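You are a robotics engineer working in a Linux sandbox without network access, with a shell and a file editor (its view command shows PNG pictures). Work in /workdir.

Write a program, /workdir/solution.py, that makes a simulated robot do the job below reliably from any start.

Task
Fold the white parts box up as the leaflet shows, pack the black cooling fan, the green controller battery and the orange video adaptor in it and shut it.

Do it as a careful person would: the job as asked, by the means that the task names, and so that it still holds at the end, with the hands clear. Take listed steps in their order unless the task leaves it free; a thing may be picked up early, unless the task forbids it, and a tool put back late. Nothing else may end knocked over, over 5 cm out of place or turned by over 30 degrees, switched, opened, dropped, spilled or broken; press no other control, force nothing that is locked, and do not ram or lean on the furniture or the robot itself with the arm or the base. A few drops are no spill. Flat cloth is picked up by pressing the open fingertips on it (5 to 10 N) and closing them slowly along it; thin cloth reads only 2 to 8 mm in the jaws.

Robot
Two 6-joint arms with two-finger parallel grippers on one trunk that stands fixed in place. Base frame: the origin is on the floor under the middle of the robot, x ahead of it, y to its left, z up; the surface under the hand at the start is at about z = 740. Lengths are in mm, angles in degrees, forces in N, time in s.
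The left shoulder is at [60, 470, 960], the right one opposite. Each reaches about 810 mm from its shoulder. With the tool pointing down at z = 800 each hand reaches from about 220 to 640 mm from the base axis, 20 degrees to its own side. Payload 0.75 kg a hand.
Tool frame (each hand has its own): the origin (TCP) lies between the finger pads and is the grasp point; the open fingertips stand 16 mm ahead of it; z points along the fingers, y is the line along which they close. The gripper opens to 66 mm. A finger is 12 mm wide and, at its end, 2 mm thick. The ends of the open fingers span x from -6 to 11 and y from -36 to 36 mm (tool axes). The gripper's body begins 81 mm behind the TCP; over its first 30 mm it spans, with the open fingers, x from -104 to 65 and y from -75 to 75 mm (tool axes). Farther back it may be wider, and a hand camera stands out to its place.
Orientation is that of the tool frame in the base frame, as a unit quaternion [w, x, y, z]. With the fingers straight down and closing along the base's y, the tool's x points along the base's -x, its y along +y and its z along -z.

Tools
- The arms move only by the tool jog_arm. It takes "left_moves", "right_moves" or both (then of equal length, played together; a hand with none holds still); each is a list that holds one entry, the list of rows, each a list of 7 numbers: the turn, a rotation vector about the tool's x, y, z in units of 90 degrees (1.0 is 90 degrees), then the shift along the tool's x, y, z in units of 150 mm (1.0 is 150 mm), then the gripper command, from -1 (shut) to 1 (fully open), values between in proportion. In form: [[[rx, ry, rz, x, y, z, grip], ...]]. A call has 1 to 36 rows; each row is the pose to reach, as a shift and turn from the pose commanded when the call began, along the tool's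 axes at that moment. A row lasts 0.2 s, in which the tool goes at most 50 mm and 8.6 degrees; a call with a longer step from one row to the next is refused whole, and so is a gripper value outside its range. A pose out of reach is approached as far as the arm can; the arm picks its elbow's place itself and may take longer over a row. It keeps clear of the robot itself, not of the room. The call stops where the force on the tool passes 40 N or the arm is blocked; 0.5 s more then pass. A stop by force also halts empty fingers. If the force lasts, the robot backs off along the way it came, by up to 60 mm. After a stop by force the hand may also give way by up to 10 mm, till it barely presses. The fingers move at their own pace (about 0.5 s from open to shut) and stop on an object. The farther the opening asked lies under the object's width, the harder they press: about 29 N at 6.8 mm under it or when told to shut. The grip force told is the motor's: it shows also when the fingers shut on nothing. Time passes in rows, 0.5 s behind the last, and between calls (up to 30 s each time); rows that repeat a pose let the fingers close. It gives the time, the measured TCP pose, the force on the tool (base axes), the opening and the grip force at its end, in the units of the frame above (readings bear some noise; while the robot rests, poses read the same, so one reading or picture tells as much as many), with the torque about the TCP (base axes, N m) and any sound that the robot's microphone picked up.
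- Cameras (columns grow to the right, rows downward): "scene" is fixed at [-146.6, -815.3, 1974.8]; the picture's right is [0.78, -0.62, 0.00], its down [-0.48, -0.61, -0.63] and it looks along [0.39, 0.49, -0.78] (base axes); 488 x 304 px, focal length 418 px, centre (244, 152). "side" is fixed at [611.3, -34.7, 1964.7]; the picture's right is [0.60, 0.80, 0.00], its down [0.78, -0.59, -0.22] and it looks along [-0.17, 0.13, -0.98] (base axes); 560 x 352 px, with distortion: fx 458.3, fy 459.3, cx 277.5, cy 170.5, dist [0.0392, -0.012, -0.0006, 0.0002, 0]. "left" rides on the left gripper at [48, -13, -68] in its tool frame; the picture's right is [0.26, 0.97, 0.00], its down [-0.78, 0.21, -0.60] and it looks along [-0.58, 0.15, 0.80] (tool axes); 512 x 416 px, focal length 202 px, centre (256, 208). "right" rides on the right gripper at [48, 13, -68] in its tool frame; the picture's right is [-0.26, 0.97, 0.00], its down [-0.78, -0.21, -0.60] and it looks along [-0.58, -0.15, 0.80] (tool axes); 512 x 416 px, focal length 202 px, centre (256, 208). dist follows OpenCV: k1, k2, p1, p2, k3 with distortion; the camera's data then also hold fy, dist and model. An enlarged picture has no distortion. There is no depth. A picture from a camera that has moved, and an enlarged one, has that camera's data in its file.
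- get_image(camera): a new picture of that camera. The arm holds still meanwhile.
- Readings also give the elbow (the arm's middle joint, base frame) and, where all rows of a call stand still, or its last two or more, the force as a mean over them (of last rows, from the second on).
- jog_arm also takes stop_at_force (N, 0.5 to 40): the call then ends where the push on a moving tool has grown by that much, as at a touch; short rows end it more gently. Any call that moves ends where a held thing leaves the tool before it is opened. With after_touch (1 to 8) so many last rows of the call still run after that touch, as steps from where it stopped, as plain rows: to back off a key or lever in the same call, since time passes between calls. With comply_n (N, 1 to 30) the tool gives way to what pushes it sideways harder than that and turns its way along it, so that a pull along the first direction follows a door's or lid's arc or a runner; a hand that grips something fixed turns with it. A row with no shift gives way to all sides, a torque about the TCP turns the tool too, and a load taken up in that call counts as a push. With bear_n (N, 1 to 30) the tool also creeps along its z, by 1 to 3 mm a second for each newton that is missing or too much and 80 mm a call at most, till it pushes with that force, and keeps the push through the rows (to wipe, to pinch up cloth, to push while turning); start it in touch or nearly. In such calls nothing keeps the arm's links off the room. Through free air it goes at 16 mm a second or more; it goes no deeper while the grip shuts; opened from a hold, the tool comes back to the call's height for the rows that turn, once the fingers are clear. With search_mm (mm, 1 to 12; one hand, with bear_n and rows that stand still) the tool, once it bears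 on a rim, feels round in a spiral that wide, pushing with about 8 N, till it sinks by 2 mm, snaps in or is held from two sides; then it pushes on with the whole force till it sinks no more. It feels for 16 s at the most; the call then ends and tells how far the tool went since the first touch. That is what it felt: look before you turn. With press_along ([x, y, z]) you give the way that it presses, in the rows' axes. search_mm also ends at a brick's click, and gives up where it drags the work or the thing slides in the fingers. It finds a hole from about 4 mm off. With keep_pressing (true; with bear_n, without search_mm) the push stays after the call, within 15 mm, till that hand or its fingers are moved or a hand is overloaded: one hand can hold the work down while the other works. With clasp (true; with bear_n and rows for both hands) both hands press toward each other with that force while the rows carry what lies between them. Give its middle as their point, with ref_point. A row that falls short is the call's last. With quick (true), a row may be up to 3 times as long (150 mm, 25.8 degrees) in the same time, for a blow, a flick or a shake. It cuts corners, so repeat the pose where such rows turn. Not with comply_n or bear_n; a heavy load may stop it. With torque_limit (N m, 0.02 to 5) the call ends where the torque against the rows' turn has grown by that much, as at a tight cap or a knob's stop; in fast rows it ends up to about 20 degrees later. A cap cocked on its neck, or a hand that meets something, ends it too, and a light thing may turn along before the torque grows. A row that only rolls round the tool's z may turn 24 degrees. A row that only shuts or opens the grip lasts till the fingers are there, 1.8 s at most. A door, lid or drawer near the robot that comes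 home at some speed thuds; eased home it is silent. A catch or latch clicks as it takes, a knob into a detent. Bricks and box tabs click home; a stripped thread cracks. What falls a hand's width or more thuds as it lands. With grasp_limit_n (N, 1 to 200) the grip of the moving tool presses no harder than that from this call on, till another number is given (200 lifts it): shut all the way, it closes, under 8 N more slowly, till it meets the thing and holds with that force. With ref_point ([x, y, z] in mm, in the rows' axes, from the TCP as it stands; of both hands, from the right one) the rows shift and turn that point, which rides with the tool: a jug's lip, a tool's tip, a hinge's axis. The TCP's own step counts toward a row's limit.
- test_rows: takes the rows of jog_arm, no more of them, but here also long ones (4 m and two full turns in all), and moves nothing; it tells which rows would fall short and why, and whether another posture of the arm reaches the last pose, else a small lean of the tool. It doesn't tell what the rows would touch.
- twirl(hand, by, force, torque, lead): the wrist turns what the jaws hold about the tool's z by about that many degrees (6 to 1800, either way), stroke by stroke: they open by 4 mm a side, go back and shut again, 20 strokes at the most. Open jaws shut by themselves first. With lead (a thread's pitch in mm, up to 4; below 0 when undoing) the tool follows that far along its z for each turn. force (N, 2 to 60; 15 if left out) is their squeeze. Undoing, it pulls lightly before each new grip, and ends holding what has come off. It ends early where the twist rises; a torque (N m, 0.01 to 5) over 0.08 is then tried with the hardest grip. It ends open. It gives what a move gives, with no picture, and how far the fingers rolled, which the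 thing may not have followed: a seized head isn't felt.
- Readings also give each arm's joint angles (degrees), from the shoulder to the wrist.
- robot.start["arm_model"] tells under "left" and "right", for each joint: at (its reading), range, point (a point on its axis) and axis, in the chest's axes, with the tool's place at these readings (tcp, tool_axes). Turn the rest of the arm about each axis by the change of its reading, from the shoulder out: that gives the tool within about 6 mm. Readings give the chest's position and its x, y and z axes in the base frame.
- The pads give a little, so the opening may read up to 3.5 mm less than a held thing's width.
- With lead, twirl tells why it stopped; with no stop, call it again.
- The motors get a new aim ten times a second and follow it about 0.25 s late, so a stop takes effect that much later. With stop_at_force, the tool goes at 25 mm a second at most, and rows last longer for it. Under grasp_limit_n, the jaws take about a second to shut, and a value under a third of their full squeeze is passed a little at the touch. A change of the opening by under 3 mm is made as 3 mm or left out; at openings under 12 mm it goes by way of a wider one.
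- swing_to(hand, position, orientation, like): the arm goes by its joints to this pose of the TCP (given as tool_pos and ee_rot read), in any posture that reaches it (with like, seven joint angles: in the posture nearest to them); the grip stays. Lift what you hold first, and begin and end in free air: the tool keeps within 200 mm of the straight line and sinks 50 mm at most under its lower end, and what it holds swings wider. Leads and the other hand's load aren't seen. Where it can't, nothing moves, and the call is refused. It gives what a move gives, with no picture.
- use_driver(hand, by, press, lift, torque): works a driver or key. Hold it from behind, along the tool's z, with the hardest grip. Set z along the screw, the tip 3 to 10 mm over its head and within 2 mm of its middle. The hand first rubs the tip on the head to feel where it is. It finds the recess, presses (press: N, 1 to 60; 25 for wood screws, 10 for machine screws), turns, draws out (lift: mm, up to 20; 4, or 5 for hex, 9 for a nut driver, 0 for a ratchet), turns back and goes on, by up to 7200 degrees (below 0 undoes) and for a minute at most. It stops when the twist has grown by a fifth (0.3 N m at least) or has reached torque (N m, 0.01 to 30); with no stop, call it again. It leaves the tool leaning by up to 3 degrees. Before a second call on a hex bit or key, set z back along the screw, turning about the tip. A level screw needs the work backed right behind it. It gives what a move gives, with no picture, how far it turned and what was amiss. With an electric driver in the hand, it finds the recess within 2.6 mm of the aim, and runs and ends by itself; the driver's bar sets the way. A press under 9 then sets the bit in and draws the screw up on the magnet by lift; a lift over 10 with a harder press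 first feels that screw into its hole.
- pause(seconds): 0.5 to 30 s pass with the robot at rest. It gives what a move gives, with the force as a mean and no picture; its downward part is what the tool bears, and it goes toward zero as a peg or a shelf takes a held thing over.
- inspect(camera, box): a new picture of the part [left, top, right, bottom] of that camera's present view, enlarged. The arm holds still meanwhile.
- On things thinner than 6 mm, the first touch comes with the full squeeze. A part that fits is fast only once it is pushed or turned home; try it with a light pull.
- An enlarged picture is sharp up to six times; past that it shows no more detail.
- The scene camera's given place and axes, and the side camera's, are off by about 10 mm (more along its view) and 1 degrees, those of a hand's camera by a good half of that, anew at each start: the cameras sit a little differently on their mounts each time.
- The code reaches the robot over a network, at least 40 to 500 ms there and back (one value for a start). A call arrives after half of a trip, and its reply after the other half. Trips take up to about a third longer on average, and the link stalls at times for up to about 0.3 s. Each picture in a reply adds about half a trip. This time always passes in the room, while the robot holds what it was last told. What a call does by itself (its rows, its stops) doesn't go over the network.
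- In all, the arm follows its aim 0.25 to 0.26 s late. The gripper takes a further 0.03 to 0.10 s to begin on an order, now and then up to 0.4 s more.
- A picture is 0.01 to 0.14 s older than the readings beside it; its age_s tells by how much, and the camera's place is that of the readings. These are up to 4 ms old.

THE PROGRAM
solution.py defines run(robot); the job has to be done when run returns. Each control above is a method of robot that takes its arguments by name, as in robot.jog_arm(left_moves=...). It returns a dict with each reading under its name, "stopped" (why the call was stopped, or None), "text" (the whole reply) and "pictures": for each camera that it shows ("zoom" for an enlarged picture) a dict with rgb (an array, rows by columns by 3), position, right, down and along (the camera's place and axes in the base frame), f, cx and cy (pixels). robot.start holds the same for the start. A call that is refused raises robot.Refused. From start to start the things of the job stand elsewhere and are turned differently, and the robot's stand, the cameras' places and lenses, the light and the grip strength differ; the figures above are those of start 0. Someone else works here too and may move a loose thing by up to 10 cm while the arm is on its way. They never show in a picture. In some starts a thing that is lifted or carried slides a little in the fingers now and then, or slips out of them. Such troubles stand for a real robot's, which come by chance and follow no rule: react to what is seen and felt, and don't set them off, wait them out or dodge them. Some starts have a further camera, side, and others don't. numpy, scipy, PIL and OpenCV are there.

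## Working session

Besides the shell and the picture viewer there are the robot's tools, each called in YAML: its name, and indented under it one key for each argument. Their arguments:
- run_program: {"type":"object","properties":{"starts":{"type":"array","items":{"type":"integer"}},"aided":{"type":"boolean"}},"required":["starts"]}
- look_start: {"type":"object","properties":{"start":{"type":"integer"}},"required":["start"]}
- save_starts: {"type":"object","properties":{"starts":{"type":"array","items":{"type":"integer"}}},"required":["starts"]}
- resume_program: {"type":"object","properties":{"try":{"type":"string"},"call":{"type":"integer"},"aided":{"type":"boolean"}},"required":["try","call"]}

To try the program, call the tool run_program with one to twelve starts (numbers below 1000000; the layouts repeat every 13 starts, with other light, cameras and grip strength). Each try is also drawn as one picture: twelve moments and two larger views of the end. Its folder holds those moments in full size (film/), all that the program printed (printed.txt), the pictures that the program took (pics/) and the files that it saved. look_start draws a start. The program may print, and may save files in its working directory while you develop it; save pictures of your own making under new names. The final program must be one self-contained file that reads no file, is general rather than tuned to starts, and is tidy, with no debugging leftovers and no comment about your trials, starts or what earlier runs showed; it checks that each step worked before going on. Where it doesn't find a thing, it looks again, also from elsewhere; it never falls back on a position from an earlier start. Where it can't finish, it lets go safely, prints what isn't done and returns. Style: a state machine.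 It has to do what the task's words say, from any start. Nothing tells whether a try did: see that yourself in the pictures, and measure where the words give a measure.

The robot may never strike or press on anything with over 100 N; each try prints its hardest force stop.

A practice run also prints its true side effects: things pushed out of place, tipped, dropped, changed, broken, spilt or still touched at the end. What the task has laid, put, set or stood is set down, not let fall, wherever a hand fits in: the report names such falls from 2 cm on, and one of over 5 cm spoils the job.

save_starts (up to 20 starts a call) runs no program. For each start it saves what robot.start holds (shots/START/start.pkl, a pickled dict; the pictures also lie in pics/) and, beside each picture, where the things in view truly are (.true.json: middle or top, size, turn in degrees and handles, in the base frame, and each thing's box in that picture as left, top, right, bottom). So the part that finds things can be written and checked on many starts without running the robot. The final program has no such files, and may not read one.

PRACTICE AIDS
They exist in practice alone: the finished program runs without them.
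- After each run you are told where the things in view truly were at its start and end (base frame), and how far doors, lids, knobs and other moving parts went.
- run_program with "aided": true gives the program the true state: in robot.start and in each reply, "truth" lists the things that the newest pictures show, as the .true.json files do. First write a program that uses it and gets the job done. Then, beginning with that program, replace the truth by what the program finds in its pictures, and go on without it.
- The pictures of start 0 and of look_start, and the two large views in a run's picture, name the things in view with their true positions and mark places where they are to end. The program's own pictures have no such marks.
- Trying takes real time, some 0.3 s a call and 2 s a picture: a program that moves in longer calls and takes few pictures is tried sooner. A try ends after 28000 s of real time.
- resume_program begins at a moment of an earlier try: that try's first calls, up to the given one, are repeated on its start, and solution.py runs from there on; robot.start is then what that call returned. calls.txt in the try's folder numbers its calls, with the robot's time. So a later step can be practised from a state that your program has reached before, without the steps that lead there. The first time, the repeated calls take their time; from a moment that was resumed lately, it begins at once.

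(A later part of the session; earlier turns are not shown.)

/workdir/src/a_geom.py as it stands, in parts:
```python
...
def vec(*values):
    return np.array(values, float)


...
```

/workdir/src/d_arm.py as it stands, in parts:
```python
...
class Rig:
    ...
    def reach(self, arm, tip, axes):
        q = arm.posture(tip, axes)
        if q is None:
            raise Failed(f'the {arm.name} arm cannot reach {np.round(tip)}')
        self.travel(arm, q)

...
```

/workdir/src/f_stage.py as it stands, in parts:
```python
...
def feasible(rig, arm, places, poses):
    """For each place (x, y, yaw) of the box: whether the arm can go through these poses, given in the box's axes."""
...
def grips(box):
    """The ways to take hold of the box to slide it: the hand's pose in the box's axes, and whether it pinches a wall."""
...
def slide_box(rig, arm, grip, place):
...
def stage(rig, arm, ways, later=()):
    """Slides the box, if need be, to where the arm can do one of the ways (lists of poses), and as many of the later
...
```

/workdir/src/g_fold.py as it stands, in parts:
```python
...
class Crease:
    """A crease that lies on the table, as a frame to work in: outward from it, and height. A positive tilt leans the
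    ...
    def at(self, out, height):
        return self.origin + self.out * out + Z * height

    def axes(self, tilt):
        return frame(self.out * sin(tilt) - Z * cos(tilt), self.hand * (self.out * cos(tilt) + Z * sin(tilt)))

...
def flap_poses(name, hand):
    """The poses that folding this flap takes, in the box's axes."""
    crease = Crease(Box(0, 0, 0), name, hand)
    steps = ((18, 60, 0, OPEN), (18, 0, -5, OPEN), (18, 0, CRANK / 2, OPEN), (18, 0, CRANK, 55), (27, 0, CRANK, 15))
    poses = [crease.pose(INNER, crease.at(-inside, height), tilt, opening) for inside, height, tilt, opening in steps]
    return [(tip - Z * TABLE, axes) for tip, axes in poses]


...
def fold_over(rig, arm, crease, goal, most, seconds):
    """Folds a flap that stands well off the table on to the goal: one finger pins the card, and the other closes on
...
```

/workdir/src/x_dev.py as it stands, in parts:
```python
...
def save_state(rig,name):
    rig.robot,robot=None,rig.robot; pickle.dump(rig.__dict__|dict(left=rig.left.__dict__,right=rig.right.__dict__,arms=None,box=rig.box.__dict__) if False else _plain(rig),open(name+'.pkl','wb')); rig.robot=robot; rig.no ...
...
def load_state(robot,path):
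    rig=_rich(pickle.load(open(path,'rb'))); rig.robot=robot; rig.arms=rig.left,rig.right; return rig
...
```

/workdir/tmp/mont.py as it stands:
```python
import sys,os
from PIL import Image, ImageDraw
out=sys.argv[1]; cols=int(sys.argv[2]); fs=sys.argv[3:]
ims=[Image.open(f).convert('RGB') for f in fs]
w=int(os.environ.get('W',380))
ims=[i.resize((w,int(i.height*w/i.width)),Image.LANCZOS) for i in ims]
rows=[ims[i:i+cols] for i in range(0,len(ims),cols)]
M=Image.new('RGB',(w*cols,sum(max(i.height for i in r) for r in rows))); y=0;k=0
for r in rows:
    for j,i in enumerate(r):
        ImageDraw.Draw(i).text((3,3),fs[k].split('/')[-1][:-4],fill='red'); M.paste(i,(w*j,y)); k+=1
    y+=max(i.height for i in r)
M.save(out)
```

```bash
cd /workdir; cat src/c_vision.py src/e_calib.py src/f_stage.py
```

```text
# ---------------------------------------------------------------- vision

class View:
    """A picture, with the place and the axes (right, down, along) of its camera."""

    def __init__(self, picture, place=None, axes=None):
        self.rgb, self.focal = picture['rgb'], picture['f']
        self.centre = vec(picture['cx'], picture['cy']) - 0.5
        told = np.column_stack([picture['right'], picture['down'], picture['along']])
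        self.place = np.array(picture['position'], float) if place is None else place
        self.axes = orthonormal(told) if axes is None else axes
        grey = cv2.GaussianBlur(self.rgb.astype(np.float32).mean(2), (0, 0), 0.7)
        self.grey = grey / np.percentile(grey, 88)
        dark = cv2.morphologyEx(np.uint8(self.grey < 0.38), cv2.MORPH_OPEN, np.ones((7, 7), np.uint8))
        self.usable = cv2.erode(1 - dark, np.ones((7, 7), np.uint8), borderValue=0)

    def project(self, points):
        seen = (points - self.place) @ self.axes
        return seen[..., :2] / np.maximum(seen[..., 2:], 1.0) * self.focal + self.centre

    def ray_to(self, pixels, height):
        """Where the rays through these pixels reach that height."""
        rays = np.concatenate([(pixels - self.centre) / self.focal, np.ones_like(pixels[..., :1])], -1) @ self.axes.T
        return self.place + rays * (height - self.place[2]) / np.minimum(rays[..., 2:], -1e-3)

    def sample(self, image, pixels, order=1):
        return map_coordinates(image, [pixels[..., 1], pixels[..., 0]], order=order)

    def normals(self, points, tangents, darker):
        """The edges' pixels, and their normals in the picture, toward the darker side."""
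        pixels = self.project(points)
        normals = unit(self.project(points + tangents * 0.3) - pixels + 1e-9)[:, ::-1] * (1, -1)
        side = ((self.project(points + darker * 0.3) - pixels) * normals).sum(1)
        return pixels, normals * np.where(side < 0, -1, 1)[:, None]

    def steps(self, pixels, normals, certain, reach, masked=True, least=0.02):
        """How far along its normal the picture's edge lies from each pixel (nan if there is none)."""
        offsets = np.arange(-reach - 0.75, reach + 0.76, 0.25)
        line = pixels[:, None] + normals[:, None] * offsets[:, None]
        grey = self.sample(self.grey, line)
        drop = grey[:, :-4] - grey[:, 4:]
        drop = np.where(certain[:, None], drop, np.abs(drop))
        if masked:
            drop *= self.sample(self.usable, line[:, 2:-2], 0)
        before, here, after = drop[:, :-2], drop[:, 1:-1], drop[:, 2:]
        peaks = (here >= before) & (here > after) & (here > least)
        score = peaks * np.minimum(here, 4 * least) * np.exp(-(offsets[3:-3] / reach) ** 2)
        best = score.argmax(1)
        return np.where(score.max(1) > 0, offsets[3:-3][best], np.nan)

    def leverage(self, points, normals):
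        """By how many pixels along its normal each point moves for a millimetre in the room."""
        seen = (points - self.place) @ self.axes
        depth = np.maximum(seen[:, 2:], 1.0)
        return np.c_[normals, -(normals * seen[:, :2] / depth).sum(1)] * self.focal / depth @ self.axes.T

    def move(self, shift, turn):
        self.place, self.axes = self.place + shift, from_rotvec(turn) @ self.axes


def twist_columns(points, leverage, pivot):
    """Pixels moved for a shift (mm) and for a turn about the pivot (degrees)."""
    return np.c_[leverage, np.radians(np.cross(points - pivot, leverage))]


def robust_step(J, offsets, reach, prior, moved):
    """One Gauss-Newton step that ignores stray edges and keeps the total near zero by the prior's information."""
    found = ~np.isnan(offsets)
    J, offsets, step = J[found], offsets[found], np.zeros(len(moved))
    noise = max(0.7, reach / 3)
    for _ in range(4):
        weight = 1 / (noise ** 2 + (offsets - J @ step) ** 2) ** 2 * noise ** 2
        information = J.T @ (J * weight[:, None])
        step = np.linalg.solve(information + prior, J.T @ (weight * offsets) - prior @ moved)
    return step, information


def search_box(view, box, shift, turn, step, count=1):
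    """The best places for the box within that shift and turn of where it is thought to be."""
    scale = view.focal / np.linalg.norm(box.middle - view.place)
    slope = np.dstack([cv2.Sobel(view.grey, cv2.CV_32F, *d, scale=1 / 8) for d in ((1, 0), (0, 1))])
    slope *= view.usable[..., None] / (np.linalg.norm(slope, axis=2, keepdims=True) + 0.03)
    slope = np.pad(cv2.GaussianBlur(slope, (0, 0), max(1.0, 0.6 * step * scale)), ((1, 1), (1, 1), (0, 0)))
    steps, turns = np.arange(-(shift // step), shift // step + 1) * step, step / 3
    shifts = np.stack(np.meshgrid(steps, steps, [0.0]), -1).reshape(-1, 3)
    found = []
    for yaw in box.yaw + np.arange(-(turn // turns), turn // turns + 1) * turns:
        points, tangents, darker, certain, _ = box.placed(*box.middle[:2], yaw).edges(view.place)
        use = np.flatnonzero(certain)[::1 + int(step // 4)]
        normals = view.normals(points[use], tangents[use], darker[use])[1]
        pixels = np.clip(view.project(points[use] + shifts[:, None]) + 1.5, 0, vec(*slope.shape[1::-1]) - 1)
        score = -np.einsum('spk,pk->s', slope[pixels[..., 1].astype(int), pixels[..., 0].astype(int)], normals)
        found.append((score.max(), *(box.middle + shifts[score.argmax()])[:2], yaw))
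    return [box.placed(*place) for _, *place in sorted(found, reverse=True)[:count]]


def measure_edges(view, box, reach):
    """The box's edges in the picture: points, leverage, distance to the true edge, and panels."""
    points, tangents, darker, certain, names = box.edges(view.place)
    pixels, normals = view.normals(points, tangents, darker)
    use = view.sample(view.usable, pixels, 0) > 0
    offsets = view.steps(pixels[use], normals[use], certain[use], reach)
    return points[use], view.leverage(points[use], normals[use]), offsets, names[use]


def fit_camera(view, box, reaches):
    """Moves the view's camera till the box fits its picture. Gives the number of edge points that fit,
    their share, and the information that they hold."""
    prior, moved = np.diag(1 / vec(40, 40, 40, 8, 8, 8) ** 2), np.zeros(6)
    for reach in reaches:
        points, leverage, offsets, _ = measure_edges(view, box, reach)
        step, information = robust_step(-twist_columns(points, leverage, view.place), offsets, reach, prior, moved)
        view.move(step[:3], step[3:])
        moved += step
    fitting = np.sum(np.abs(offsets) < 0.8)
    return fitting, fitting / max(len(offsets), 1), information


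def finger_outline(opening):
    """The outline of the fingertips as the hand's camera sees it, in the tool's axes."""
    rows = []
    for side in (-1, 1):
        inside = vec(0, side * (opening / 2 + 2), 6)
        for start, way, lengths in (((7.0, 0.3, 16), (0.213, 0.414, -1), np.arange(2, 30, 1.5)),
                                    ((-3.2, 0, 16), (-0.324, 0.081, -1), np.arange(2, 30, 1.5)),
                                    ((-3.2, 0, 16), (1, 0, 0), np.linspace(1.5, 8.7, 6))):
            for length in lengths:
                point = (np.add(start, np.multiply(way, length)) + Y * opening / 2) * (1, side, 1)
                rows.append([*point, *np.multiply(way, (1, side, 1)), *(inside - point)])
    return np.hsplit(np.array(rows), 3)


def fit_mount(shots, place, axes):
    """Where a hand's camera sits on the tool, from pictures of the fingers, and the share of their outline that
    fits. shots: (picture, opening)."""
    prior, fits = np.diag(1 / vec(9, 6, 9, 0.4, 0.4, 0.4) ** 2), []
    for depth in (0, -12, 12):
        views = [(View(picture, place + depth * axes[:, 2], axes), finger_outline(w)) for picture, w in shots]
        moved = np.r_[depth * axes[:, 2], 0, 0, 0]
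        for reach in (16, 16, 12, 8, 5, 3, 2, 2):
            rows, offsets = [], []
            for view, (points, tangents, darker) in views:
                pixels, normals = view.normals(points, tangents, darker)
                offsets.append(view.steps(pixels, normals, np.ones(len(points), bool), reach, False, 0.1))
                rows.append(-twist_columns(points, view.leverage(points, normals), view.place))
            step = robust_step(np.vstack(rows), np.concatenate(offsets), reach, prior, moved)[0]
            moved += step
            for view, _ in views:
                view.move(step[:3], step[3:])
        fits.append((view.place, view.axes, np.mean(np.abs(np.concatenate(offsets)) < 0.8)))
    return max(fits, key=lambda fit: fit[2])


# ---------------------------------------------------------------- calibration on the flat blank

ERROR_SPREAD = np.r_[np.full(6, 4.0), np.full(3, 6.0), np.full(3, 0.7), np.full(3, 1.5), np.full(3, 0.4)]
VIEWS_PER_ARM = 10


def find_blank(rig):
    """The flat blank as the scene camera shows it, and that camera's picture."""
    picture = rig.picture('scene')
    view = View(picture)
    box = search_box(view, search_box(view, Box(440, 120, 0), 360, 180, 15)[0], 15, 6, 4)[0]
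    count, share, _ = fit_camera(view, box, (3, 2, 2))
    if count < 250 or share < 0.75:
        raise Failed('the flat box does not show in the scene camera')
    return box, picture


def calibrate_mount(rig, arm):
    """Learns the camera's place on the hand; tells whether the fingers showed clearly enough for it."""
    shots = []
    for grip in (OPEN / 2, OPEN):
        rig.play(Path(arm).to(grip=grip).wait(0.6))
        shots.append((rig.picture(arm.name), arm.opening))
    place, axes, share = fit_mount(shots, *arm.mount)
    if share > 0.75:
        arm.mount = place, axes
    return share > 0.75


def survey_postures(rig, arm, usable, random):
    """Postures, as unlike each other as may be, from which the hand's camera sees much of the blank."""
    view, box, found = copy.copy(usable), rig.box, []
    points = box.edges(box.at(0, 0, 1000))[0]
    for _ in range(4000):
        axes = frame(vec(*random.uniform(-0.9, 0.9, 2), -1), rot(Z, random.uniform(0, 360)) @ X)
        along = axes @ arm.mount[1][:, 2]
        if along[2] > -0.6:
            continue
        view.axes = axes @ arm.mount[1]
        view.place = box.at(*random.uniform(-170, 170, 2) + (0, 65)) + along / along[2] * random.uniform(170, 320)
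        seen = np.mean(view.sample(view.usable, view.project(points), 0))
        tool = view.place - axes @ arm.mount[0]
        if seen < 0.55 or np.linalg.norm(tool - 175 * axes[:, 2] - arm.true.points[1]) > 600:
            continue
        q = arm.posture(tool + axes @ TIP, axes)
        if q is not None and q[4] > 12 and abs(q[3]) < 100 and arm.true.margin(q) > 6 and rig.clearance(arm, q) > 45:
            backdrop = view.ray_to(view.project(finger_outline(OPEN)[0] @ axes.T + tool), TABLE)
            found.append((seen - along[2] + np.mean((backdrop[:, 0] > 260) & (backdrop[:, 1] < TABLE_END)), q))
        if len(found) >= 70:
            break
    chosen = [max(found, key=lambda entry: entry[0])[1]] if found else []
    while len(chosen) < min(len(found), VIEWS_PER_ARM + 4):
        chosen.append(max((q for _, q in found), key=lambda q: min(
            np.linalg.norm((q - other) * (1, 1.5, 1, 0.7, 1, 0.3)) for other in chosen)))
    return chosen


def sight_blank(view, box, roughly):
    """The camera's pose in the blank's axes and its weight in the fit, or None if the blank is not recognised."""
    fits = []
    for guess in search_box(view, box, *((110, 14, 10, 4) if roughly else (30, 4, 6, 2))):
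        trial = copy.copy(view)
        trial.place, trial.axes = box.at(*guess.local(view.place)), box.axes @ guess.axes.T @ view.axes
        fits.append((*fit_camera(trial, box, (12, 12, 9, 7, 5, 3, 2, 2)), trial))
    count, share, information, view = max(fits, key=lambda fit: fit[0])
    if count < 120 or share < 0.75:
        return None
    turn = np.kron(np.eye(2), box.axes)
    spread = np.linalg.inv(turn.T @ information @ turn + 1e-6 * np.eye(6)) + np.diag(vec(.3, .3, .3, .08, .08, .08) ** 2)
    return box.local(view.place), box.axes.T @ view.axes, np.linalg.cholesky(np.linalg.inv(spread)).T


def fit_arms(rig, rough):
    """Finds both arms' errors and the blank's place from all sightings; gives each sighting's misfit."""
    def misfits(x):
        box, rows = Box(*x[:3]), []
        for arm, error in zip(rig.arms, x[3:].reshape(2, -1)):
            chain = arm.chain.corrected(error)
            for q, place, axes, weight in arm.sightings:
                here, axes_here = arm.camera(q, chain)
                rows.append(weight @ np.r_[box.local(here) - place, rotvec(box.axes.T @ axes_here @ axes.T)])
        return np.array(rows)

    expected = np.r_[rough.middle[:2], rough.yaw, np.zeros(36)]
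    spread = np.r_[30, 30, 2, ERROR_SPREAD, ERROR_SPREAD]

    def residuals(x):
        rows = misfits(x)
        return np.r_[(rows / (1 + (rows ** 2).mean(1, keepdims=True) / 9) ** 0.25).ravel(), (x - expected) / spread]

    start = np.r_[rig.box.middle[:2], rig.box.yaw, rig.left.error, rig.right.error]
    x = least_squares(residuals, start, x_scale=spread, method='lm', max_nfev=240, ftol=1e-3).x
    rig.box = Box(*x[:3])
    for arm, error in zip(rig.arms, x[3:].reshape(2, -1)):
        arm.error, arm.true = error, arm.chain.corrected(error)
    return np.sqrt((misfits(x) ** 2).mean(1))


def calibrate(rig):
    """Learns where the hands truly are, by looking at the flat blank from many sides."""
    for arm in reversed(rig.arms):
        rig.park(arm)
    rough, scene = find_blank(rig)
    rig.box, random = rough, np.random.default_rng(0)
    for arm in reversed(rig.arms):
        arm.sightings, mounted = [], False
        for q in survey_postures(rig, arm, rig.view(arm), random):
            rig.travel(arm, q)
            mounted = mounted or calibrate_mount(rig, arm)
            sighting = sight_blank(rig.view(arm), rig.box, len(arm.sightings) < 4)
            if sighting:
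                arm.sightings.append((arm.q, *sighting))
                if len(arm.sightings) in (1, 2, 4, 6):
                    fit_arms(rig, rough)
            if len(arm.sightings) == VIEWS_PER_ARM:
                break
        if len(arm.sightings) < 6 or not mounted:
            raise Failed(f'the {arm.name} camera has too few views of the box')
        if arm is rig.right:
            rig.park(arm)
    misfit = fit_arms(rig, rough)
    rig.note('misfit', misfit, rig.left.error, rig.right.error)
    if np.median(misfit) > 2.5:
        raise Failed('the views of the box do not agree')



# ---------------------------------------------------------------- bringing the box within reach

def feasible(rig, arm, places, poses):
    """For each place (x, y, yaw) of the box: whether the arm can go through these poses, given in the box's axes."""
    turns = Rotation.from_euler('z', places[:, 2:], degrees=True).as_matrix()
    middles = np.c_[places[:, :2], np.full(len(places), TABLE)]
    live, last = np.arange(len(places)), None
    for tip, axes in poses:
        if not len(live):
            break
        tips, R = middles[live] + turns[live] @ tip, turns[live] @ axes
        tools, spheres = tips - R @ TIP, hand_spheres(arm.side, 40)[10:]
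        q = arm.true.estimate(tools, R)
        good = (arm.true.margin(q) > 5) & (q[:, 4] > 14) & (np.abs(q[:, 5]) < 162) & (tips[:, 1] < TABLE_END - 30)
        good &= rig.room_gap(arm, tools[:, None] + spheres[:, :3] @ R.transpose(0, 2, 1), spheres[:, 3]) > 6
        if last is not None:
            good &= np.abs(q - last).max(1) < 100
        live, last = live[good], q[good]
    return np.isin(np.arange(len(places)), live)


def free_for_box(rig, places):
    """For each place of the box: whether it lies clear of the stand, the leaflet and the things on the table."""
    hull = cv2.convexHull(np.float32(rig.box.placed(0, 0, 0).spheres()[:, :2]))[:, 0]
    turns = Rotation.from_euler('z', places[:, 2:], degrees=True).as_matrix()[:, :2, :2]
    corners = places[:, None, :2] + hull @ turns.transpose(0, 2, 1)
    now = (rig.box.middle[:2] + hull @ rig.box.axes[:2, :2].T)[:, 0]
    good = (corners[..., 0].min(1) >= min(STAND_FRONT + 10, now.min() - 1)) & (places[:, 1] < TABLE_END - 80)
    good &= corners[..., 0].max(1) <= max(rig.far_limit - 10, now.max() + 1)
    normals = unit(np.roll(hull, -1, axis=0) - hull)[:, ::-1] * (1, -1)
    for item in rig.loose_items():
        spots = np.einsum('pi,pij->pj', item.middle[:2] - places[:, :2], turns)
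        good &= (spots @ normals.T - (hull * normals).sum(1)).max(1) > 45
    return good


def grips(box):
    """The ways to take hold of the box to slide it: the hand's pose in the box's axes, and whether it pinches a wall."""
    flat, found = box.placed(0, 0, 0).frames(), []
    for name, u in (('side+', 111), ('side-', -111)):
        if 65 < box.angle[name] < 115:
            R, t = flat[name]
            found += [(R @ (u, v, CARD / 2) + t - Z * TABLE, frame(-Z, X * hand), True) for v in (0, -35, 35) for hand in (1, -1)]
    return found or [(vec(0, v, CARD), frame(-Z, Y * hand), False) for v in (40, -40) for hand in (1, -1)]


def slide_box(rig, arm, grip, place):
    tip, axes, pinched = grip
    start, end = rig.box, rig.box.placed(*place)
    hover = start.at(*tip) + Z * (45 if pinched else 25)
    rig.reach(arm, hover, start.axes @ axes)
    path = Path(arm).to(grip=30 if pinched else OPEN).to(start.at(*tip), speed=80)
    rig.play(path.to(grip=0, rows=2).wait(0.4).by(Z * 2) if pinched else path.to(push=-14 * Z), grasp_limit_n=200)
    path = Path(arm).to(end.at(*tip) + Z * 2 * pinched, end.axes @ axes, speed=70, turn=15).wait(0.2)
    path.to(end.at(*tip), grip=30 if pinched else OPEN, push=np.zeros(3), rows=3).wait(0.4).by(Z * 50)
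    rig.play(path)
    rig.box = end


def stage(rig, arm, ways, later=()):
    """Slides the box, if need be, to where the arm can do one of the ways (lists of poses), and as many of the later
    jobs as may be. Gives the index of that way."""
    for _ in range(4):
        here = vec(*rig.box.middle[:2], rig.box.yaw)
        fits = [feasible(rig, arm, here[None], poses)[0] for poses in ways]
        if any(fits):
            return fits.index(True)
        holds = [grip for grip in grips(rig.box) if feasible(rig, arm, here[None], [grip[:2]])[0]]
        if not holds:
            raise Failed(f'the {arm.name} arm cannot reach the box')
        turns = np.arange(-40, 41, 8) if holds[0][2] else [0]
        steps = np.arange(-300, 301, 15)
        moves = np.stack(np.meshgrid(steps, steps, turns), -1).reshape(-1, 3)
        moves = moves[free_for_box(rig, here + moves)]
        slack = [(0, 0, 0), (12, 0, 2), (-12, 0, -2), (0, 12, -2), (0, -12, 2)]

        def roomy(job):
            return np.any([np.all([feasible(rig, arm, here + moves + s, poses) for s in slack], 0) for poses in job], 0)

        moves = moves[roomy(ways)]
        score = 150 * np.cumprod([roomy(job) for job in later], 0).sum(0) - np.linalg.norm(moves * (1, 1, 3), axis=1)
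        for move in moves[np.argsort(-score)[:50]]:
            way = here + move * np.linspace(0, 1, 6)[:, None]
            usable = [grip for grip in holds if feasible(rig, arm, way, [grip[:2]]).all()]
            if usable:
                slide_box(rig, arm, usable[0], here + move)
                rig.locate(arm)
                break
        else:
            raise Failed('there is no place for the box where it can be worked on')
    raise Failed('the box does not slide as it should')
```

```bash
cd /workdir; cat src/x_dev.py dev/f4.py dev/f5.py dev/mk.sh tmp/l.sh tmp/ed.py; ls runs/042_start1 runs/042_start1/pics; tail -c 3500 runs/042_start1/printed.txt
```

```text
import pickle, time, os
np.set_printoptions(precision=1, suppress=True, linewidth=250)
TRUE={'side+':'right side','side-':'left side','front ear+':'right front ear','front ear-':'left front ear','back ear+':'right back ear','back ear-':'left back ear','front':'front wall','top':'wall top','inner':'inner wall','back':'back wall','lid':'lid','wing+':'right lid wing','wing-':'left lid wing','flap':'lid flap'}
_call=Rig.call
def _dev_call(rig, tool, **k):
    r=_call(rig, tool, **k)
    if not hasattr(rig,'truth'): rig.truth={}; rig.fresh=set(); rig.calls=0
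    rig.calls+=1; rig.reply={k:r.get(k) for k in('left_torque','right_torque')}; rig.t=r.get('time_s',getattr(rig,'t',0)); rig.fresh=set()
    for t in r.get('truth',[]):
        n=t['name'].replace('white parts box ',''); rig.truth[n]=t; rig.fresh.add(n)
    for l in r['text'].split('\n'):
        if 'sound' in l or 'heard' in l or 'click' in l or 'thud' in l or 'short' in l or 'stopped in' in l: _write('   !! '+l[:200])
    return r
Rig.call=_dev_call
def _write(m): open('log.txt','a').write(m+'\n')
def _note(rig,*a): _write(f"{getattr(rig,'t',0):.0f}s "+' '.join(f'{x:.1f}' if isinstance(x,float) else str(x) for x in a))
Rig.note=_note
def _log(rig,tag,arm=None):
    b=rig.truth.get('white parts box',{}); ang={k:round(rig.truth[v]['now']) for k,v in TRUE.items() if v in rig.fresh and abs(rig.truth[v]['now'])>1.5}
    last=getattr(rig,'shown',{}); ch={k:v for k,v in ang.items() if abs(last.get(k,0)-v)>1}; rig.shown={**last,**ch}
    m=f"#{rig.calls} {tag}: {[int(v) for v in b.get('centre',[0,0,0])]} {b.get('yaw',0):.0f}"+(f" t{b['tilt']}" if b.get('tilt') else '')+' '+' '.join(f'{k}={v}' for k,v in ch.items())
    if arm: m+=f" | {arm.name[0]} e{arm.at()-arm.goal()} F{np.round(arm.force).astype(int)} w{arm.opening} g{arm.squeeze}"
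    rig.note(m)
Rig.log=_log
def save_state(rig,name):
    rig.robot,robot=None,rig.robot; pickle.dump(rig.__dict__|dict(left=rig.left.__dict__,right=rig.right.__dict__,arms=None,box=rig.box.__dict__) if False else _plain(rig),open(name+'.pkl','wb')); rig.robot=robot; rig.note('saved',name,'after call',rig.calls)
def _plain(o):
    if isinstance(o,(Rig,Arm,Chain,Box)) or type(o).__name__ in ('Item',): return ('obj',type(o).__name__,{k:_plain(v) for k,v in o.__dict__.items() if k not in('arms','scene')})
    return o
def _rich(o):
    if isinstance(o,tuple) and len(o)==3 and isinstance(o[0],str) and o[0]=='obj':
        n=object.__new__(globals()[o[1]]); n.__dict__.update({k:_rich(v) for k,v in o[2].items()}); return n
    return o
def load_state(robot,path):
    rig=_rich(pickle.load(open(path,'rb'))); rig.robot=robot; rig.arms=rig.left,rig.right; return rig
def true_box(rig):
    t=rig.truth['white parts box']; v=vec(*t['centre'][:2],t['yaw'])
    if not hasattr(rig,'shift'): rig.shift=vec(*rig.box.middle[:2],rig.box.yaw)-v; rig.shift[2]=wrap(rig.shift[2])
    b=rig.box.placed(*(v+rig.shift))
    for k,n in TRUE.items():
        if n in rig.truth: b.angle[k]=rig.truth[n]['now']
    return b
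def record(rig,arm):
    v=rig.view(arm); n=len([f for f in os.listdir('.') if f.startswith('view')])
    b=true_box(rig); pickle.dump(dict(rgb=v.rgb,f=v.focal,cx=v.centre[0]+.5,cy=v.centre[1]+.5,position=v.place,right=v.axes[:,0],down=v.axes[:,1],along=v.axes[:,2],box=(*b.middle[:2],b.yaw),angle=b.angle),open(f'view{n:02d}.pkl','wb'))
    return v
def _locate(rig,arm,*a,**k):
    record(rig,arm); rig.picture('scene'); rig.box=true_box(rig)
if not hasattr(Rig,'locate'): Rig.locate=_locate
if not hasattr(Rig,'loose_items'): Rig.loose_items=lambda rig:[]
def guarded(f):
    def run(robot):
        try: f(robot)
        except Failed as e: print('FAILED',e)
    return run
def zoom(rig,arm,point,r=28):
    v=View(rig.robot.start['pictures'].get(arm.name) or rig.picture(arm.name),*arm.mount) if False else None
    s=(point-arm.mount[0])@arm.mount[1]; c=s[:2]/s[2]*202+(256,208)
    rig.call('inspect',camera=arm.name,box=[int(c[0]-r),int(c[1]-r),int(c[0]+r),int(c[1]+r)])
class _Thing:
    def __init__(s,t): s.middle=vec(*t['centre']); s.yaw=t['yaw']
def _items(rig): return [_Thing(t) for n,t in rig.truth.items() if n in('black cooling fan','green controller battery','orange video adaptor')]
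if not hasattr(Rig,'items_seen'): Rig.loose_items=_items
def cached_rig(robot):
    rig=Rig(robot); key='_'.join(f'{v:.0f}' for v in robot.start['left_tool_pos']+robot.start['right_tool_pos']); f=f'/workdir/cal/{key}.pkl'
    rig.picture('scene')
    if os.path.exists(f):
        d=pickle.load(open(f,'rb')); rig.box=Box(*d['box']); rig.shift=d['shift']
        for arm in rig.arms: arm.error,arm.mount=d[arm.name]; arm.true=arm.chain.corrected(arm.error)
        for arm in reversed(rig.arms): rig.park(arm)
    else:
        calibrate(rig); rig.picture('scene'); true_box(rig)
        pickle.dump(dict(box=(*rig.box.middle[:2],rig.box.yaw),shift=rig.shift,**{a.name:(a.error,a.mount) for a in rig.arms}),open(f,'wb'))
    rig.note('shift',rig.shift); rig.picture('scene'); rig.box=true_box(rig); return rig
def stepwise(rig,n=3,shots=None):
    def slow(*paths,**k):
        allrows=[p.rows for p in paths]; count=max(map(len,allrows))
        for i in range(0,count,n):
            for p,rows in zip(paths,allrows): p.rows=rows[i:i+n] or rows[-1:]
            Rig.play(rig,*paths,**k); rig.log('   step',paths[0].arm)
            if shots and shots(): rig.picture(paths[0].arm.name)
    rig.play=slow
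def normal(rig): rig.__dict__.pop('play',None)
def fold_flap(rig,L,name,later,target,goal,most=42,hold=8):
    for attempt in range(9):
        hand=(1,-1)[stage(rig,L,[flap_poses(name,h) for h in(1,-1)],[[flap_poses(n,h) for h in(1,-1)] for n in later])]
        c=Crease(rig.box,name,hand); rig.reach(L,c.at(10,95),c.axes(0)); rig.locate(L); c=Crease(rig.box,name,hand)
        rig.log(f'--- {name} {hand} at {c.angle:.0f}')
        if c.angle>target: return
        if c.angle<9: scoop(rig,L,c,11,1)
        elif c.angle<29: scoop(rig,L,c,8,4)
        else: fold_over(rig,L,c,goal,most,hold); target-=3
        rig.picture('scene'); rig.box=true_box(rig)
def do_ears(rig,L,goals):
    names=['back ear+','front ear+','front ear-','back ear-']
    for i,name in enumerate(names):
        hand=(1,-1)[stage(rig,L,[ear_poses(rig.box,name,h) for h in(1,-1)],[[ear_poses(rig.box,n,h) for h in(1,-1)] for n in names[i+1:]])]
        tip,axes,w=ear_steps(rig.box,name,hand,140)[0]; rig.reach(L,tip+Z*80,axes); rig.locate(L); rig.log(f'--- {name} {hand}')
        tuck_ear(rig,L,name,hand,goals[i],5); rig.locate(L)
def _slip(rig,arm,c):
    n=Crease(true_box(rig),c.name,c.hand); a=arm.at(c.finger(INNER,arm.opening)); rig.note('      A inside',-(a-n.origin)@n.out,'z',a[2]-TABLE,'tilt',np.degrees(np.arcsin(arm.axes[:,2]@n.out)))
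Rig.slip=_slip
TRIES=[(16,8,30,2),(22,6,30,2),(22,10,20,2),(14,6,40,2)]
def fold_flap(rig,L,name,later,target,first,k0=0):
    over=first
    for attempt in range(7):
        hand=(1,-1)[stage(rig,L,[flap_poses(name,h) for h in(1,-1)],[[flap_poses(n,h) for h in(1,-1)] for n in later])]
        c=Crease(rig.box,name,hand); rig.reach(L,c.at(10,85),c.axes(0)); rig.locate(L); c=Crease(rig.box,name,hand)
        rig.log(f'--- {name} {hand} at {c.angle:.0f}')
        if c.angle>target: return
        if c.angle<8: p=TRIES[(attempt+k0)%4]; rig.note('try',p); scoop(rig,L,c,*p)
        elif c.angle<33: scoop(rig,L,c,24,8,20,4)
        else: fold_over(rig,L,c,over,10); over+=8
        rig.picture('scene'); rig.box=true_box(rig)
@guarded
def run(robot):
    rig=cached_rig(robot); L=rig.left
    names=sorted(('side+','side-'),key=lambda n:Crease(rig.box,n).origin[0])
    for i,name in enumerate(names): fold_flap(rig,L,name,names[i+1:],85,150,i+int(rig.box.middle[0])%2*2)
    save_state(rig,'sides')
@guarded
def run(robot):
    rig=load_state(robot,'/workdir/runs/040_start1/ears.pkl'); L=rig.left
    rig.locate(L)
    fold_flap(rig,L,'top',['front'],78,145); save_state(rig,'top')
    fold_flap(rig,L,'front',[],50,93,34); save_state(rig,'front')
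    hand=-1; tip,axes,w=roll_steps(rig.box,hand)[0]; rig.reach(L,tip+Z*25,axes); rig.locate(L)
    stepwise(rig,4,lambda:True); roll_in(rig,L,hand); normal(rig); rig.locate(L); save_state(rig,'rolled')
#!/bin/bash
cd /workdir; cat src/[a-x]_*.py "$@" > solution.py; python3 -m py_compile solution.py
#!/bin/bash
# l.sh [grep pattern] : logs of the newest run (all its starts)
cd /workdir; n=${N:-$(ls runs | tail -1 | cut -d_ -f1)}; for d in runs/${n}_start${S:-*}; do echo "== $d"; grep -E -- "${1:-.}" $d/log.txt | tail -${T:-200} | sed -e 's/  */ /g; s/\[ /[/g' | cut -c1-${W:-260}; tail -3 $d/printed.txt | cut -c1-300; done
def sub(f,a,b,n=1):
    f='/workdir/'+f; s=open(f).read(); assert a in s,(f,a); open(f,'w').write(s.replace(a,b,n))
def between(f,a,b,new):
    f='/workdir/'+f; s=open(f).read(); i=s.index(a); j=s.index(b,i) if b else len(s); open(f,'w').write(s[:i]+new+s[j:])
runs/042_start1:
calls.txt
film
film.png
front.pkl
log.txt
pics
printed.txt
solution.py
top.pkl
view00.pkl
view01.pkl
view02.pkl
view03.pkl
view04.pkl
view05.pkl
view06.pkl
view07.pkl
view08.pkl
view09.pkl

runs/042_start1/pics:
378_scene.json
378_scene.png
379_left.json
379_left.png
380_scene.json
380_scene.png
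382_left.json
382_left.png
383_scene.json
383_scene.png
393_scene.json
393_scene.png
395_left.json
395_left.png
396_scene.json
396_scene.png
407_scene.json
407_scene.png
409_left.json
409_left.png
410_scene.json
410_scene.png
421_scene.json
421_scene.png
423_left.json
423_left.png
424_scene.json
424_scene.png
426_left.json
426_left.png
427_scene.json
427_scene.png
437_scene.json
437_scene.png
439_left.json
439_left.png
440_scene.json
440_scene.png
451_scene.json
451_scene.png
453_left.json
453_left.png
454_scene.json
454_scene.png
465_scene.json
465_scene.png
467_left.json
467_left.png
468_scene.json
468_scene.png
470_left.json
470_left.png
471_scene.json
471_scene.png
473_left.json
473_left.png
475_left.json
475_left.png
477_left.json
477_left.png
479_left.json
479_left.png
481_left.json
481_left.png
483_left.json
483_left.png
485_left.json
485_left.png
487_left.json
487_left.png
FAILED stopped in row 3 (left hand): the force on the tool passed its limit at 51 N (the readings are from after the stop); the commanded pose is now the measured one
```

```bash
cd /workdir; N=042 T=45 tmp/l.sh; P=runs/042_start1/pics; W=420 python3 tmp/mont.py tmp/m.png 3 $P/467_left.png $P/470_left.png $P/475_left.png $P/479_left.png $P/483_left.png $P/487_left.png
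```

```text
== runs/042_start1
709s A inside 2.2 z 3.3 tilt 43.8
709s #345 cranked: [427, 292, 742] -22 top=38 inner=14 | l e[1.1 9.8 -3.1] F[-1 -6 18] w48.4 g6.5
713s #346 released: [426, 296, 742] -22 top=16 inner=2 | l e[-3.7 -0.8 -0.5] F[0 0 -6] w66.1 g0.0
714s #350 --- top -1 at 18: [426, 296, 742] -22 
728s #358 closed: [426, 296, 741] -22 | l e[0.6 2.5 -1.3] F[3 -1 23] w61.0 g8.1
736s planned [73.8 42. 53. ] inside 16.4
736s A inside 10.1 z 3.3 tilt 43.5
736s #359 cranked: [429, 315, 742] -20 top=58 inner=14 | l e[6.6 14.3 -3. ] F[-2 -2 14] w49.1 g4.5
739s #360 released: [432, 326, 742] -20 top=28 inner=2 | l e[2.1 -0.4 1. ] F[0 0 -8] w65.5 g0.1
741s #364 --- top -1 at 30: [432, 326, 742] -20 
756s planned 145 inside 18.4 w 12.3
756s #372 folded: [435, 342, 742] -18 front ear+=80 front ear-=80 top=124 inner=9 | l e[4. 11.2 -2.7] F[-8 -2 13] w10.6 g0.1
756s A inside 13.6 z 3.2 tilt 43.5
768s #374 released: [434, 343, 742] -18 front ear+=68 front ear-=69 top=73 inner=4 | l e[1.1 0.3 0.3] F[0 0 -7] w66.1 g0.0
770s #378 --- top -1 at 77: [434, 343, 742] -18 
770s saved top after call 378
771s #381 --- front -1 at 0: [434, 343, 742] -18 
780s level -1.2 -1.0 gap 0.0
786s #388 closed: [433, 341, 742] -18 top=87 | l e[0.7 5.4 -0.3] F[-2 2 23] w49.5 g9.0
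791s planned [48. 42. 48.3] inside 4.1
791s A inside -1.7 z 3.2 tilt 43.7
791s #389 cranked: [431, 354, 741] -16 front ear+=76 front ear-=76 front=46 top=91 inner=2 | l e[-1. 8.9 -2.5] F[-8 -5 15] w43.4 g8.7
795s #390 released: [430, 354, 742] -17 front ear+=68 front ear-=69 front=18 top=74 inner=4 | l e[-2.6 3.7 -0.7] F[-1 0 -7] w66.1 g0.1
796s #394 --- front -1 at 18: [430, 354, 742] -17 
810s #402 closed: [430, 354, 741] -17 front=21 | l e[-0. 4.9 -1.5] F[-2 3 24] w59.4 g8.0
818s planned [75.8 42. 50.2] inside 18.0
818s A inside -1.1 z 3.8 tilt 43.6
818s #403 cranked: [436, 386, 741] -15 side+=72 side-=72 front ear+=80 front ear-=80 front=66 top=68 inner=2 | l e[3.8 15.7 -5. ] F[-2 -1 9] w39.1 g6.8
823s #404 released: [435, 387, 742] -15 front ear+=68 front ear-=69 front=37 top=70 | l e[0.2 0.9 1.8] F[1 -1 -6] w66.1 g0.0
824s #408 --- front -1 at 37: [435, 387, 742] -15 
837s planned 93 inside 24.7 w 42.3
837s #416 folded: [435, 398, 741] -14 side+=74 side-=74 front ear+=114 front ear-=114 front=95 top=54 | l e[2.8 10.5 -2.3] F[-4 -5 15] w40.1 g0.1
837s A inside 23.8 z 2.5 tilt 34.7
849s #418 released: [435, 399, 742] -14 front ear+=76 front ear-=76 front=54 top=61 | l e[1.1 0.1 0.7] F[1 -1 -7] w66.1 g0.1
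851s #422 --- front -1 at 54: [435, 399, 742] -14 
851s saved front after call 422
854s #426 step: [435, 399, 742] -14 | l e[3. -3.6 7.3] F[1 -1 4] w66.1 g0.0
855s #428 step: [435, 399, 742] -14 | l e[0.1 -0.5 -0.5] F[-2 0 3] w66.1 g0.1
856s #430 step: [435, 399, 742] -14 | l e[-1. -0.1 -1.3] F[2 -1 2] w66.1 g0.1
859s #432 step: [435, 401, 741] -14 top=74 | l e[-0.9 -0.8 0.5] F[6 -5 0] w63.0 g0.1
861s #434 step: [436, 406, 741] -14 side+=76 side-=76 front ear+=95 front ear-=95 front=66 top=84 inner=6 | l e[-1.6 -0.7 0.6] F[6 -4 2] w57.1 g0.2
863s #436 step: [436, 408, 741] -14 side+=86 side-=86 front ear+=121 front ear-=121 front=87 | l e[-3.3 -3.9 -0.8] F[2 -2 7] w54.2 g0.0
865s #438 step: [437, 412, 741] -14 side+=92 side-=92 front=91 top=87 inner=8 | l e[-3.8 -7.5 2.3] F[-2 -4 17] w43.9 g0.0
867s #440 step: [438, 412, 741] -14 top=84 inner=12 | l e[-3.4 -9. 10.5] F[-10 -3 37] w42.1 g11.3
 !! stopped in row 3 (left hand): the force on the tool passed its limit at 51 N (the readings are from after the stop); the commanded pose is now the measured one
FAILED stopped in row 3 (left hand): the force on the tool passed its limit at 51 N (the readings are from after the stop); the commanded pose is now the measured one
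```

View /workdir/tmp/m.png

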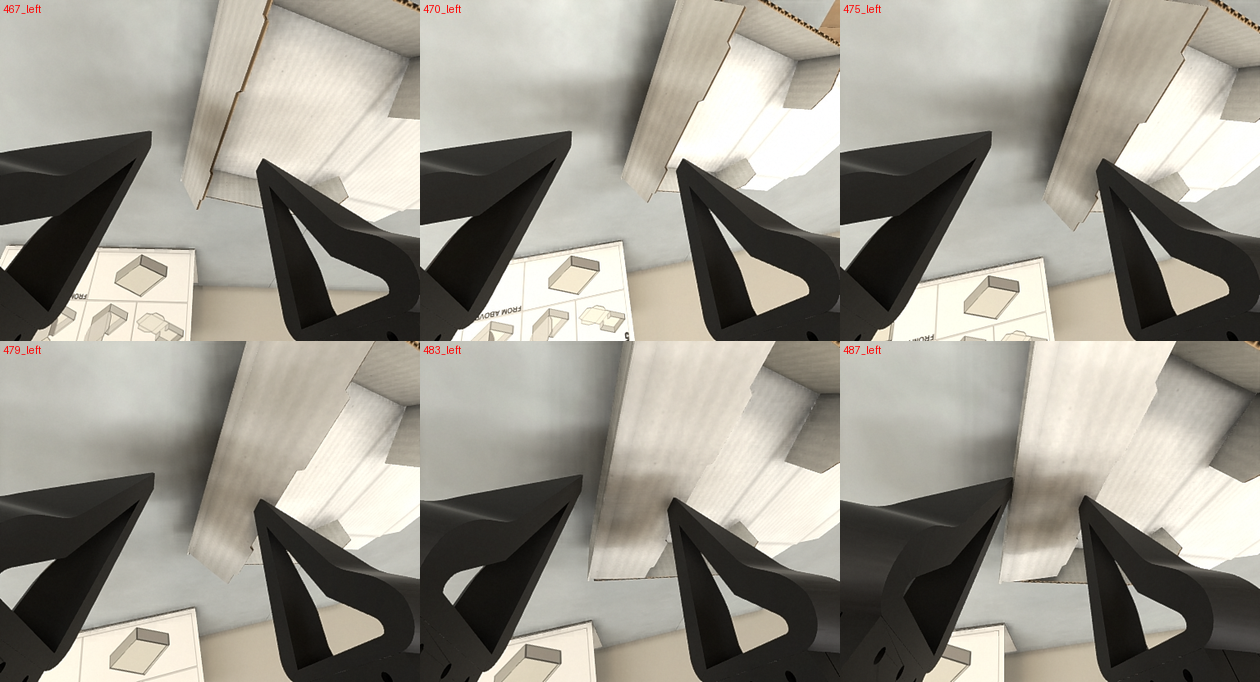

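```bash
cd /workdir; cat > dev/f6.py <<'E'
def back_home(rig,L,x,y):
    here=vec(*rig.box.middle[:2],rig.box.yaw); end=vec(x,y,rig.box.yaw)
    way=here+(end-here)*np.linspace(0,1,6)[:,None]
    g=[g for g in grips(rig.box) if feasible(rig,L,way[1:],[g[:2]]).all()][0]
    slide_box(rig,L,g,end); rig.locate(L); rig.log('slid')
@guarded
def run(robot):
    rig=load_state(robot,'/workdir/runs/042_start1/front.pkl'); L=rig.left
    rig.locate(L); rig.shown={}; rig.log('start')
    back_home(rig,L,400,230)
    for name in('side+','side-'):
        hand=(1,-1)[stage(rig,L,[flap_poses(name,h)[:3] for h in(1,-1)])]
        c=Crease(rig.box,name,hand); rig.reach(L,c.at(10,110),c.axes(0)); rig.locate(L); c=Crease(rig.box,name,hand)
        rig.log(f'--- {name} {hand} at {c.angle:.0f}')
        fold_over(rig,L,c,97,15,6); rig.locate(L)
    rig.shown={}; rig.log('end'); save_state(rig,'ready')
E
dev/mk.sh dev/f6.py
```

```text
(no output)
```

resume_program:
  try: "042_start1"
  call: 422
  aided: true

```text
start 1: the program ran to its end; ended at 875 s after 18 calls; force stops 1, the hardest at 40 N; side effects: none; picture: runs/043_start1/film.png
truly, at the start (base frame, mm): white parts box middle [445.0, 85.0, 741.0], turned 8.0 degrees; black cooling fan middle [330.0, -191.0, 748.0], turned -58.0 degrees; white parts box inside top [445.0, 86.0, 743.0], turned 8.0 degrees; green controller battery middle [455.0, -177.0, 748.0], turned 96.0 degrees; orange video adaptor middle [597.0, -122.0, 748.0], turned -104.0 degrees; white parts box left side middle [337.0, 69.0, 741.0], turned to 0.0 degrees (shut 90.0, open 0.0); white parts box left back ear middle [323.0, 167.0, 741.0], turned to 0.0 degrees (shut 90.0, open 0.0); white parts box left front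 ear middle [351.0, -32.0, 741.0], turned to -0.0 degrees (shut 90.0, open 0.0); white parts box back wall middle [431.0, 183.0, 741.0], turned to -0.0 degrees (shut 90.0, open 0.0); white parts box front wall middle [459.0, -14.0, 741.0], turned to -0.0 degrees (shut 90.0, open 0.0); white parts box wall top middle [463.0, -39.0, 741.0], turned to -0.0 degrees (shut 90.0, open 0.0); white parts box left lid wing middle [319.0, 265.0, 741.0], turned to 0.0 degrees (shut 90.0, open 0.0); white parts box inner wall middle [466.0, -65.0, 741.0], turned to 0.0 degrees (shut 90.0, open 0.0); white parts box lid middle [418.0, 276.0, 741.0], turned to 0.0 degrees (shut 90.0, open 0.0); white parts box right side middle [553.0, 100.0, 741.0], turned to 0.0 degrees (shut 90.0, open 0.0); white parts box right back ear middle [539.0, 198.0, 741.0], turned to 0.0 degrees (shut 90.0, open 0.0)
truly, at the end (base frame, mm): white parts box middle [407.0, 233.0, 741.0], turned -15.0 degrees; black cooling fan middle [330.0, -191.0, 748.0], turned -58.0 degrees; white parts box inside top [407.0, 234.0, 743.0], turned -15.0 degrees; green controller battery middle [455.0, -177.0, 748.0], turned 96.0 degrees; orange video adaptor middle [597.0, -122.0, 748.0], turned -104.0 degrees; white parts box right side middle [494.0, 209.0, 764.0], turned to 80.2 degrees (shut 90.0, open 0.0); white parts box right front ear middle [447.0, 141.0, 768.0], turned to 79.4 degrees (shut 90.0, open 0.0); white parts box right back ear middle [494.0, 296.0, 768.0], turned to 66.7 degrees (shut 90.0, open 0.0); white parts box front wall middle [383.0, 145.0, 759.0], turned to 50.6 degrees (shut 90.0, open 0.0); white parts box back wall middle [433.0, 329.0, 742.0], turned to 0.1 degrees (shut 90.0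, open 0.0); white parts box inner wall middle [382.0, 142.0, 803.0], turned to 2.1 degrees (shut 90.0, open 0.0); white parts box wall top middle [380.0, 133.0, 780.0], turned to 60.6 degrees (shut 90.0, open 0.0); white parts box left front ear middle [322.0, 172.0, 771.0], turned to 75.0 degrees (shut 90.0, open 0.0); white parts box left back ear middle [361.0, 328.0, 770.0], turned to 75.4 degrees (shut 90.0, open 0.0); white parts box left side middle [318.0, 257.0, 763.0], turned to 74.5 degrees (shut 90.0, open 0.0); white parts box right lid wing middle [554.0, 396.0, 742.0], turned to 0.4 degrees (shut 90.0, open 0.0)
truly, parts that move: white parts box left side turns from 90 (shut) to 0 (open) degrees: 0 at the start, 0 to 76.1 on the way, 74.5 at the end; white parts box left back ear turns from 90 (shut) to 0 (open) degrees: 0 at the start, 0 to 76.5 on the way, 75.4 at the end; white parts box left front ear turns from 90 (shut) to 0 (open) degrees: -0 at the start, -0 to 113.8 on the way, 75 at the end; white parts box back wall turns from 90 (shut) to 0 (open) degrees: -0 at the start, -0.2 to 0.1 on the way, 0.1 at the end; white parts box front wall turns from 90 (shut) to 0 (open) degrees: -0 at the start, -0.2 to 94.8 on the way, 50.6 at the end; white parts box wall top turns from 90 (shut) to 0 (open) degrees: -0 at the start, -0 to 124.6 on the way, 60.6 at the end; white parts box left lid wing turns from 90 (shut) to 0 (open) degrees: 0 at the start, 0 to 0.3 on the way, 0.3 at the end; white parts box inner wall turns from 90 (shut) to 0 (open) degrees: 0 at the start, 0 to 14.3 on the way, 2.1 at the end
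FAILED stopped in row 3 (left hand): the force on the tool passed its limit at 40 N (the readings are from after the stop); the commanded pose is now the measured one
```

```bash
cd /workdir; tmp/l.sh
```

```text
== runs/043_start1
851s #424 start: [435, 399, 742] -14 side+=74 side-=74 front ear+=76 front ear-=76 back ear+=67 back ear-=76 front=54 top=61 inner=2
864s #429 slid: [406, 233, 742] -14 side+=80 front ear+=80 front=51
865s #432 --- side+ 1 at 80: [406, 233, 742] -14 
 !! stopped in row 3 (left hand): the force on the tool passed its limit at 40 N (the readings are from after the stop); the commanded pose is now the measured one
FAILED stopped in row 3 (left hand): the force on the tool passed its limit at 40 N (the readings are from after the stop); the commanded pose is now the measured one
```

```bash
cd /workdir; tail -12 runs/043_start1/calls.txt | cut -c1-300; ls runs/043_start1/film runs/043_start1/pics
```

```text
429 864.4 s get_image
430 865.4 s jog_arm
431 865.6 s get_image
432 865.9 s get_image
433 867.2 s jog_arm
434 868.2 s jog_arm
435 869.2 s jog_arm
436 870.7 s jog_arm
437 871.6 s jog_arm
438 872.5 s jog_arm
439 873.9 s jog_arm
440 875.1 s jog_arm
runs/043_start1/film:
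00_685s.png
01_722s.png
02_722s.png
03_764s.png
04_810s.png
05_851s.png
06_851s.png
07_852s.png
08_864s.png
09_866s.png
10_866s.png
11_875s.png

runs/043_start1/pics:
472_scene.json
472_scene.png
473_left.json
473_left.png
474_scene.json
474_scene.png
478_left.json
478_left.png
479_scene.json
479_scene.png
481_left.json
481_left.png
482_scene.json
482_scene.png
```

```bash
cd /workdir; W=560 python3 tmp/mont.py tmp/m.png 2 runs/043_start1/film/11_875s.png runs/043_start1/pics/481_left.png
```

```text
(no output)
```

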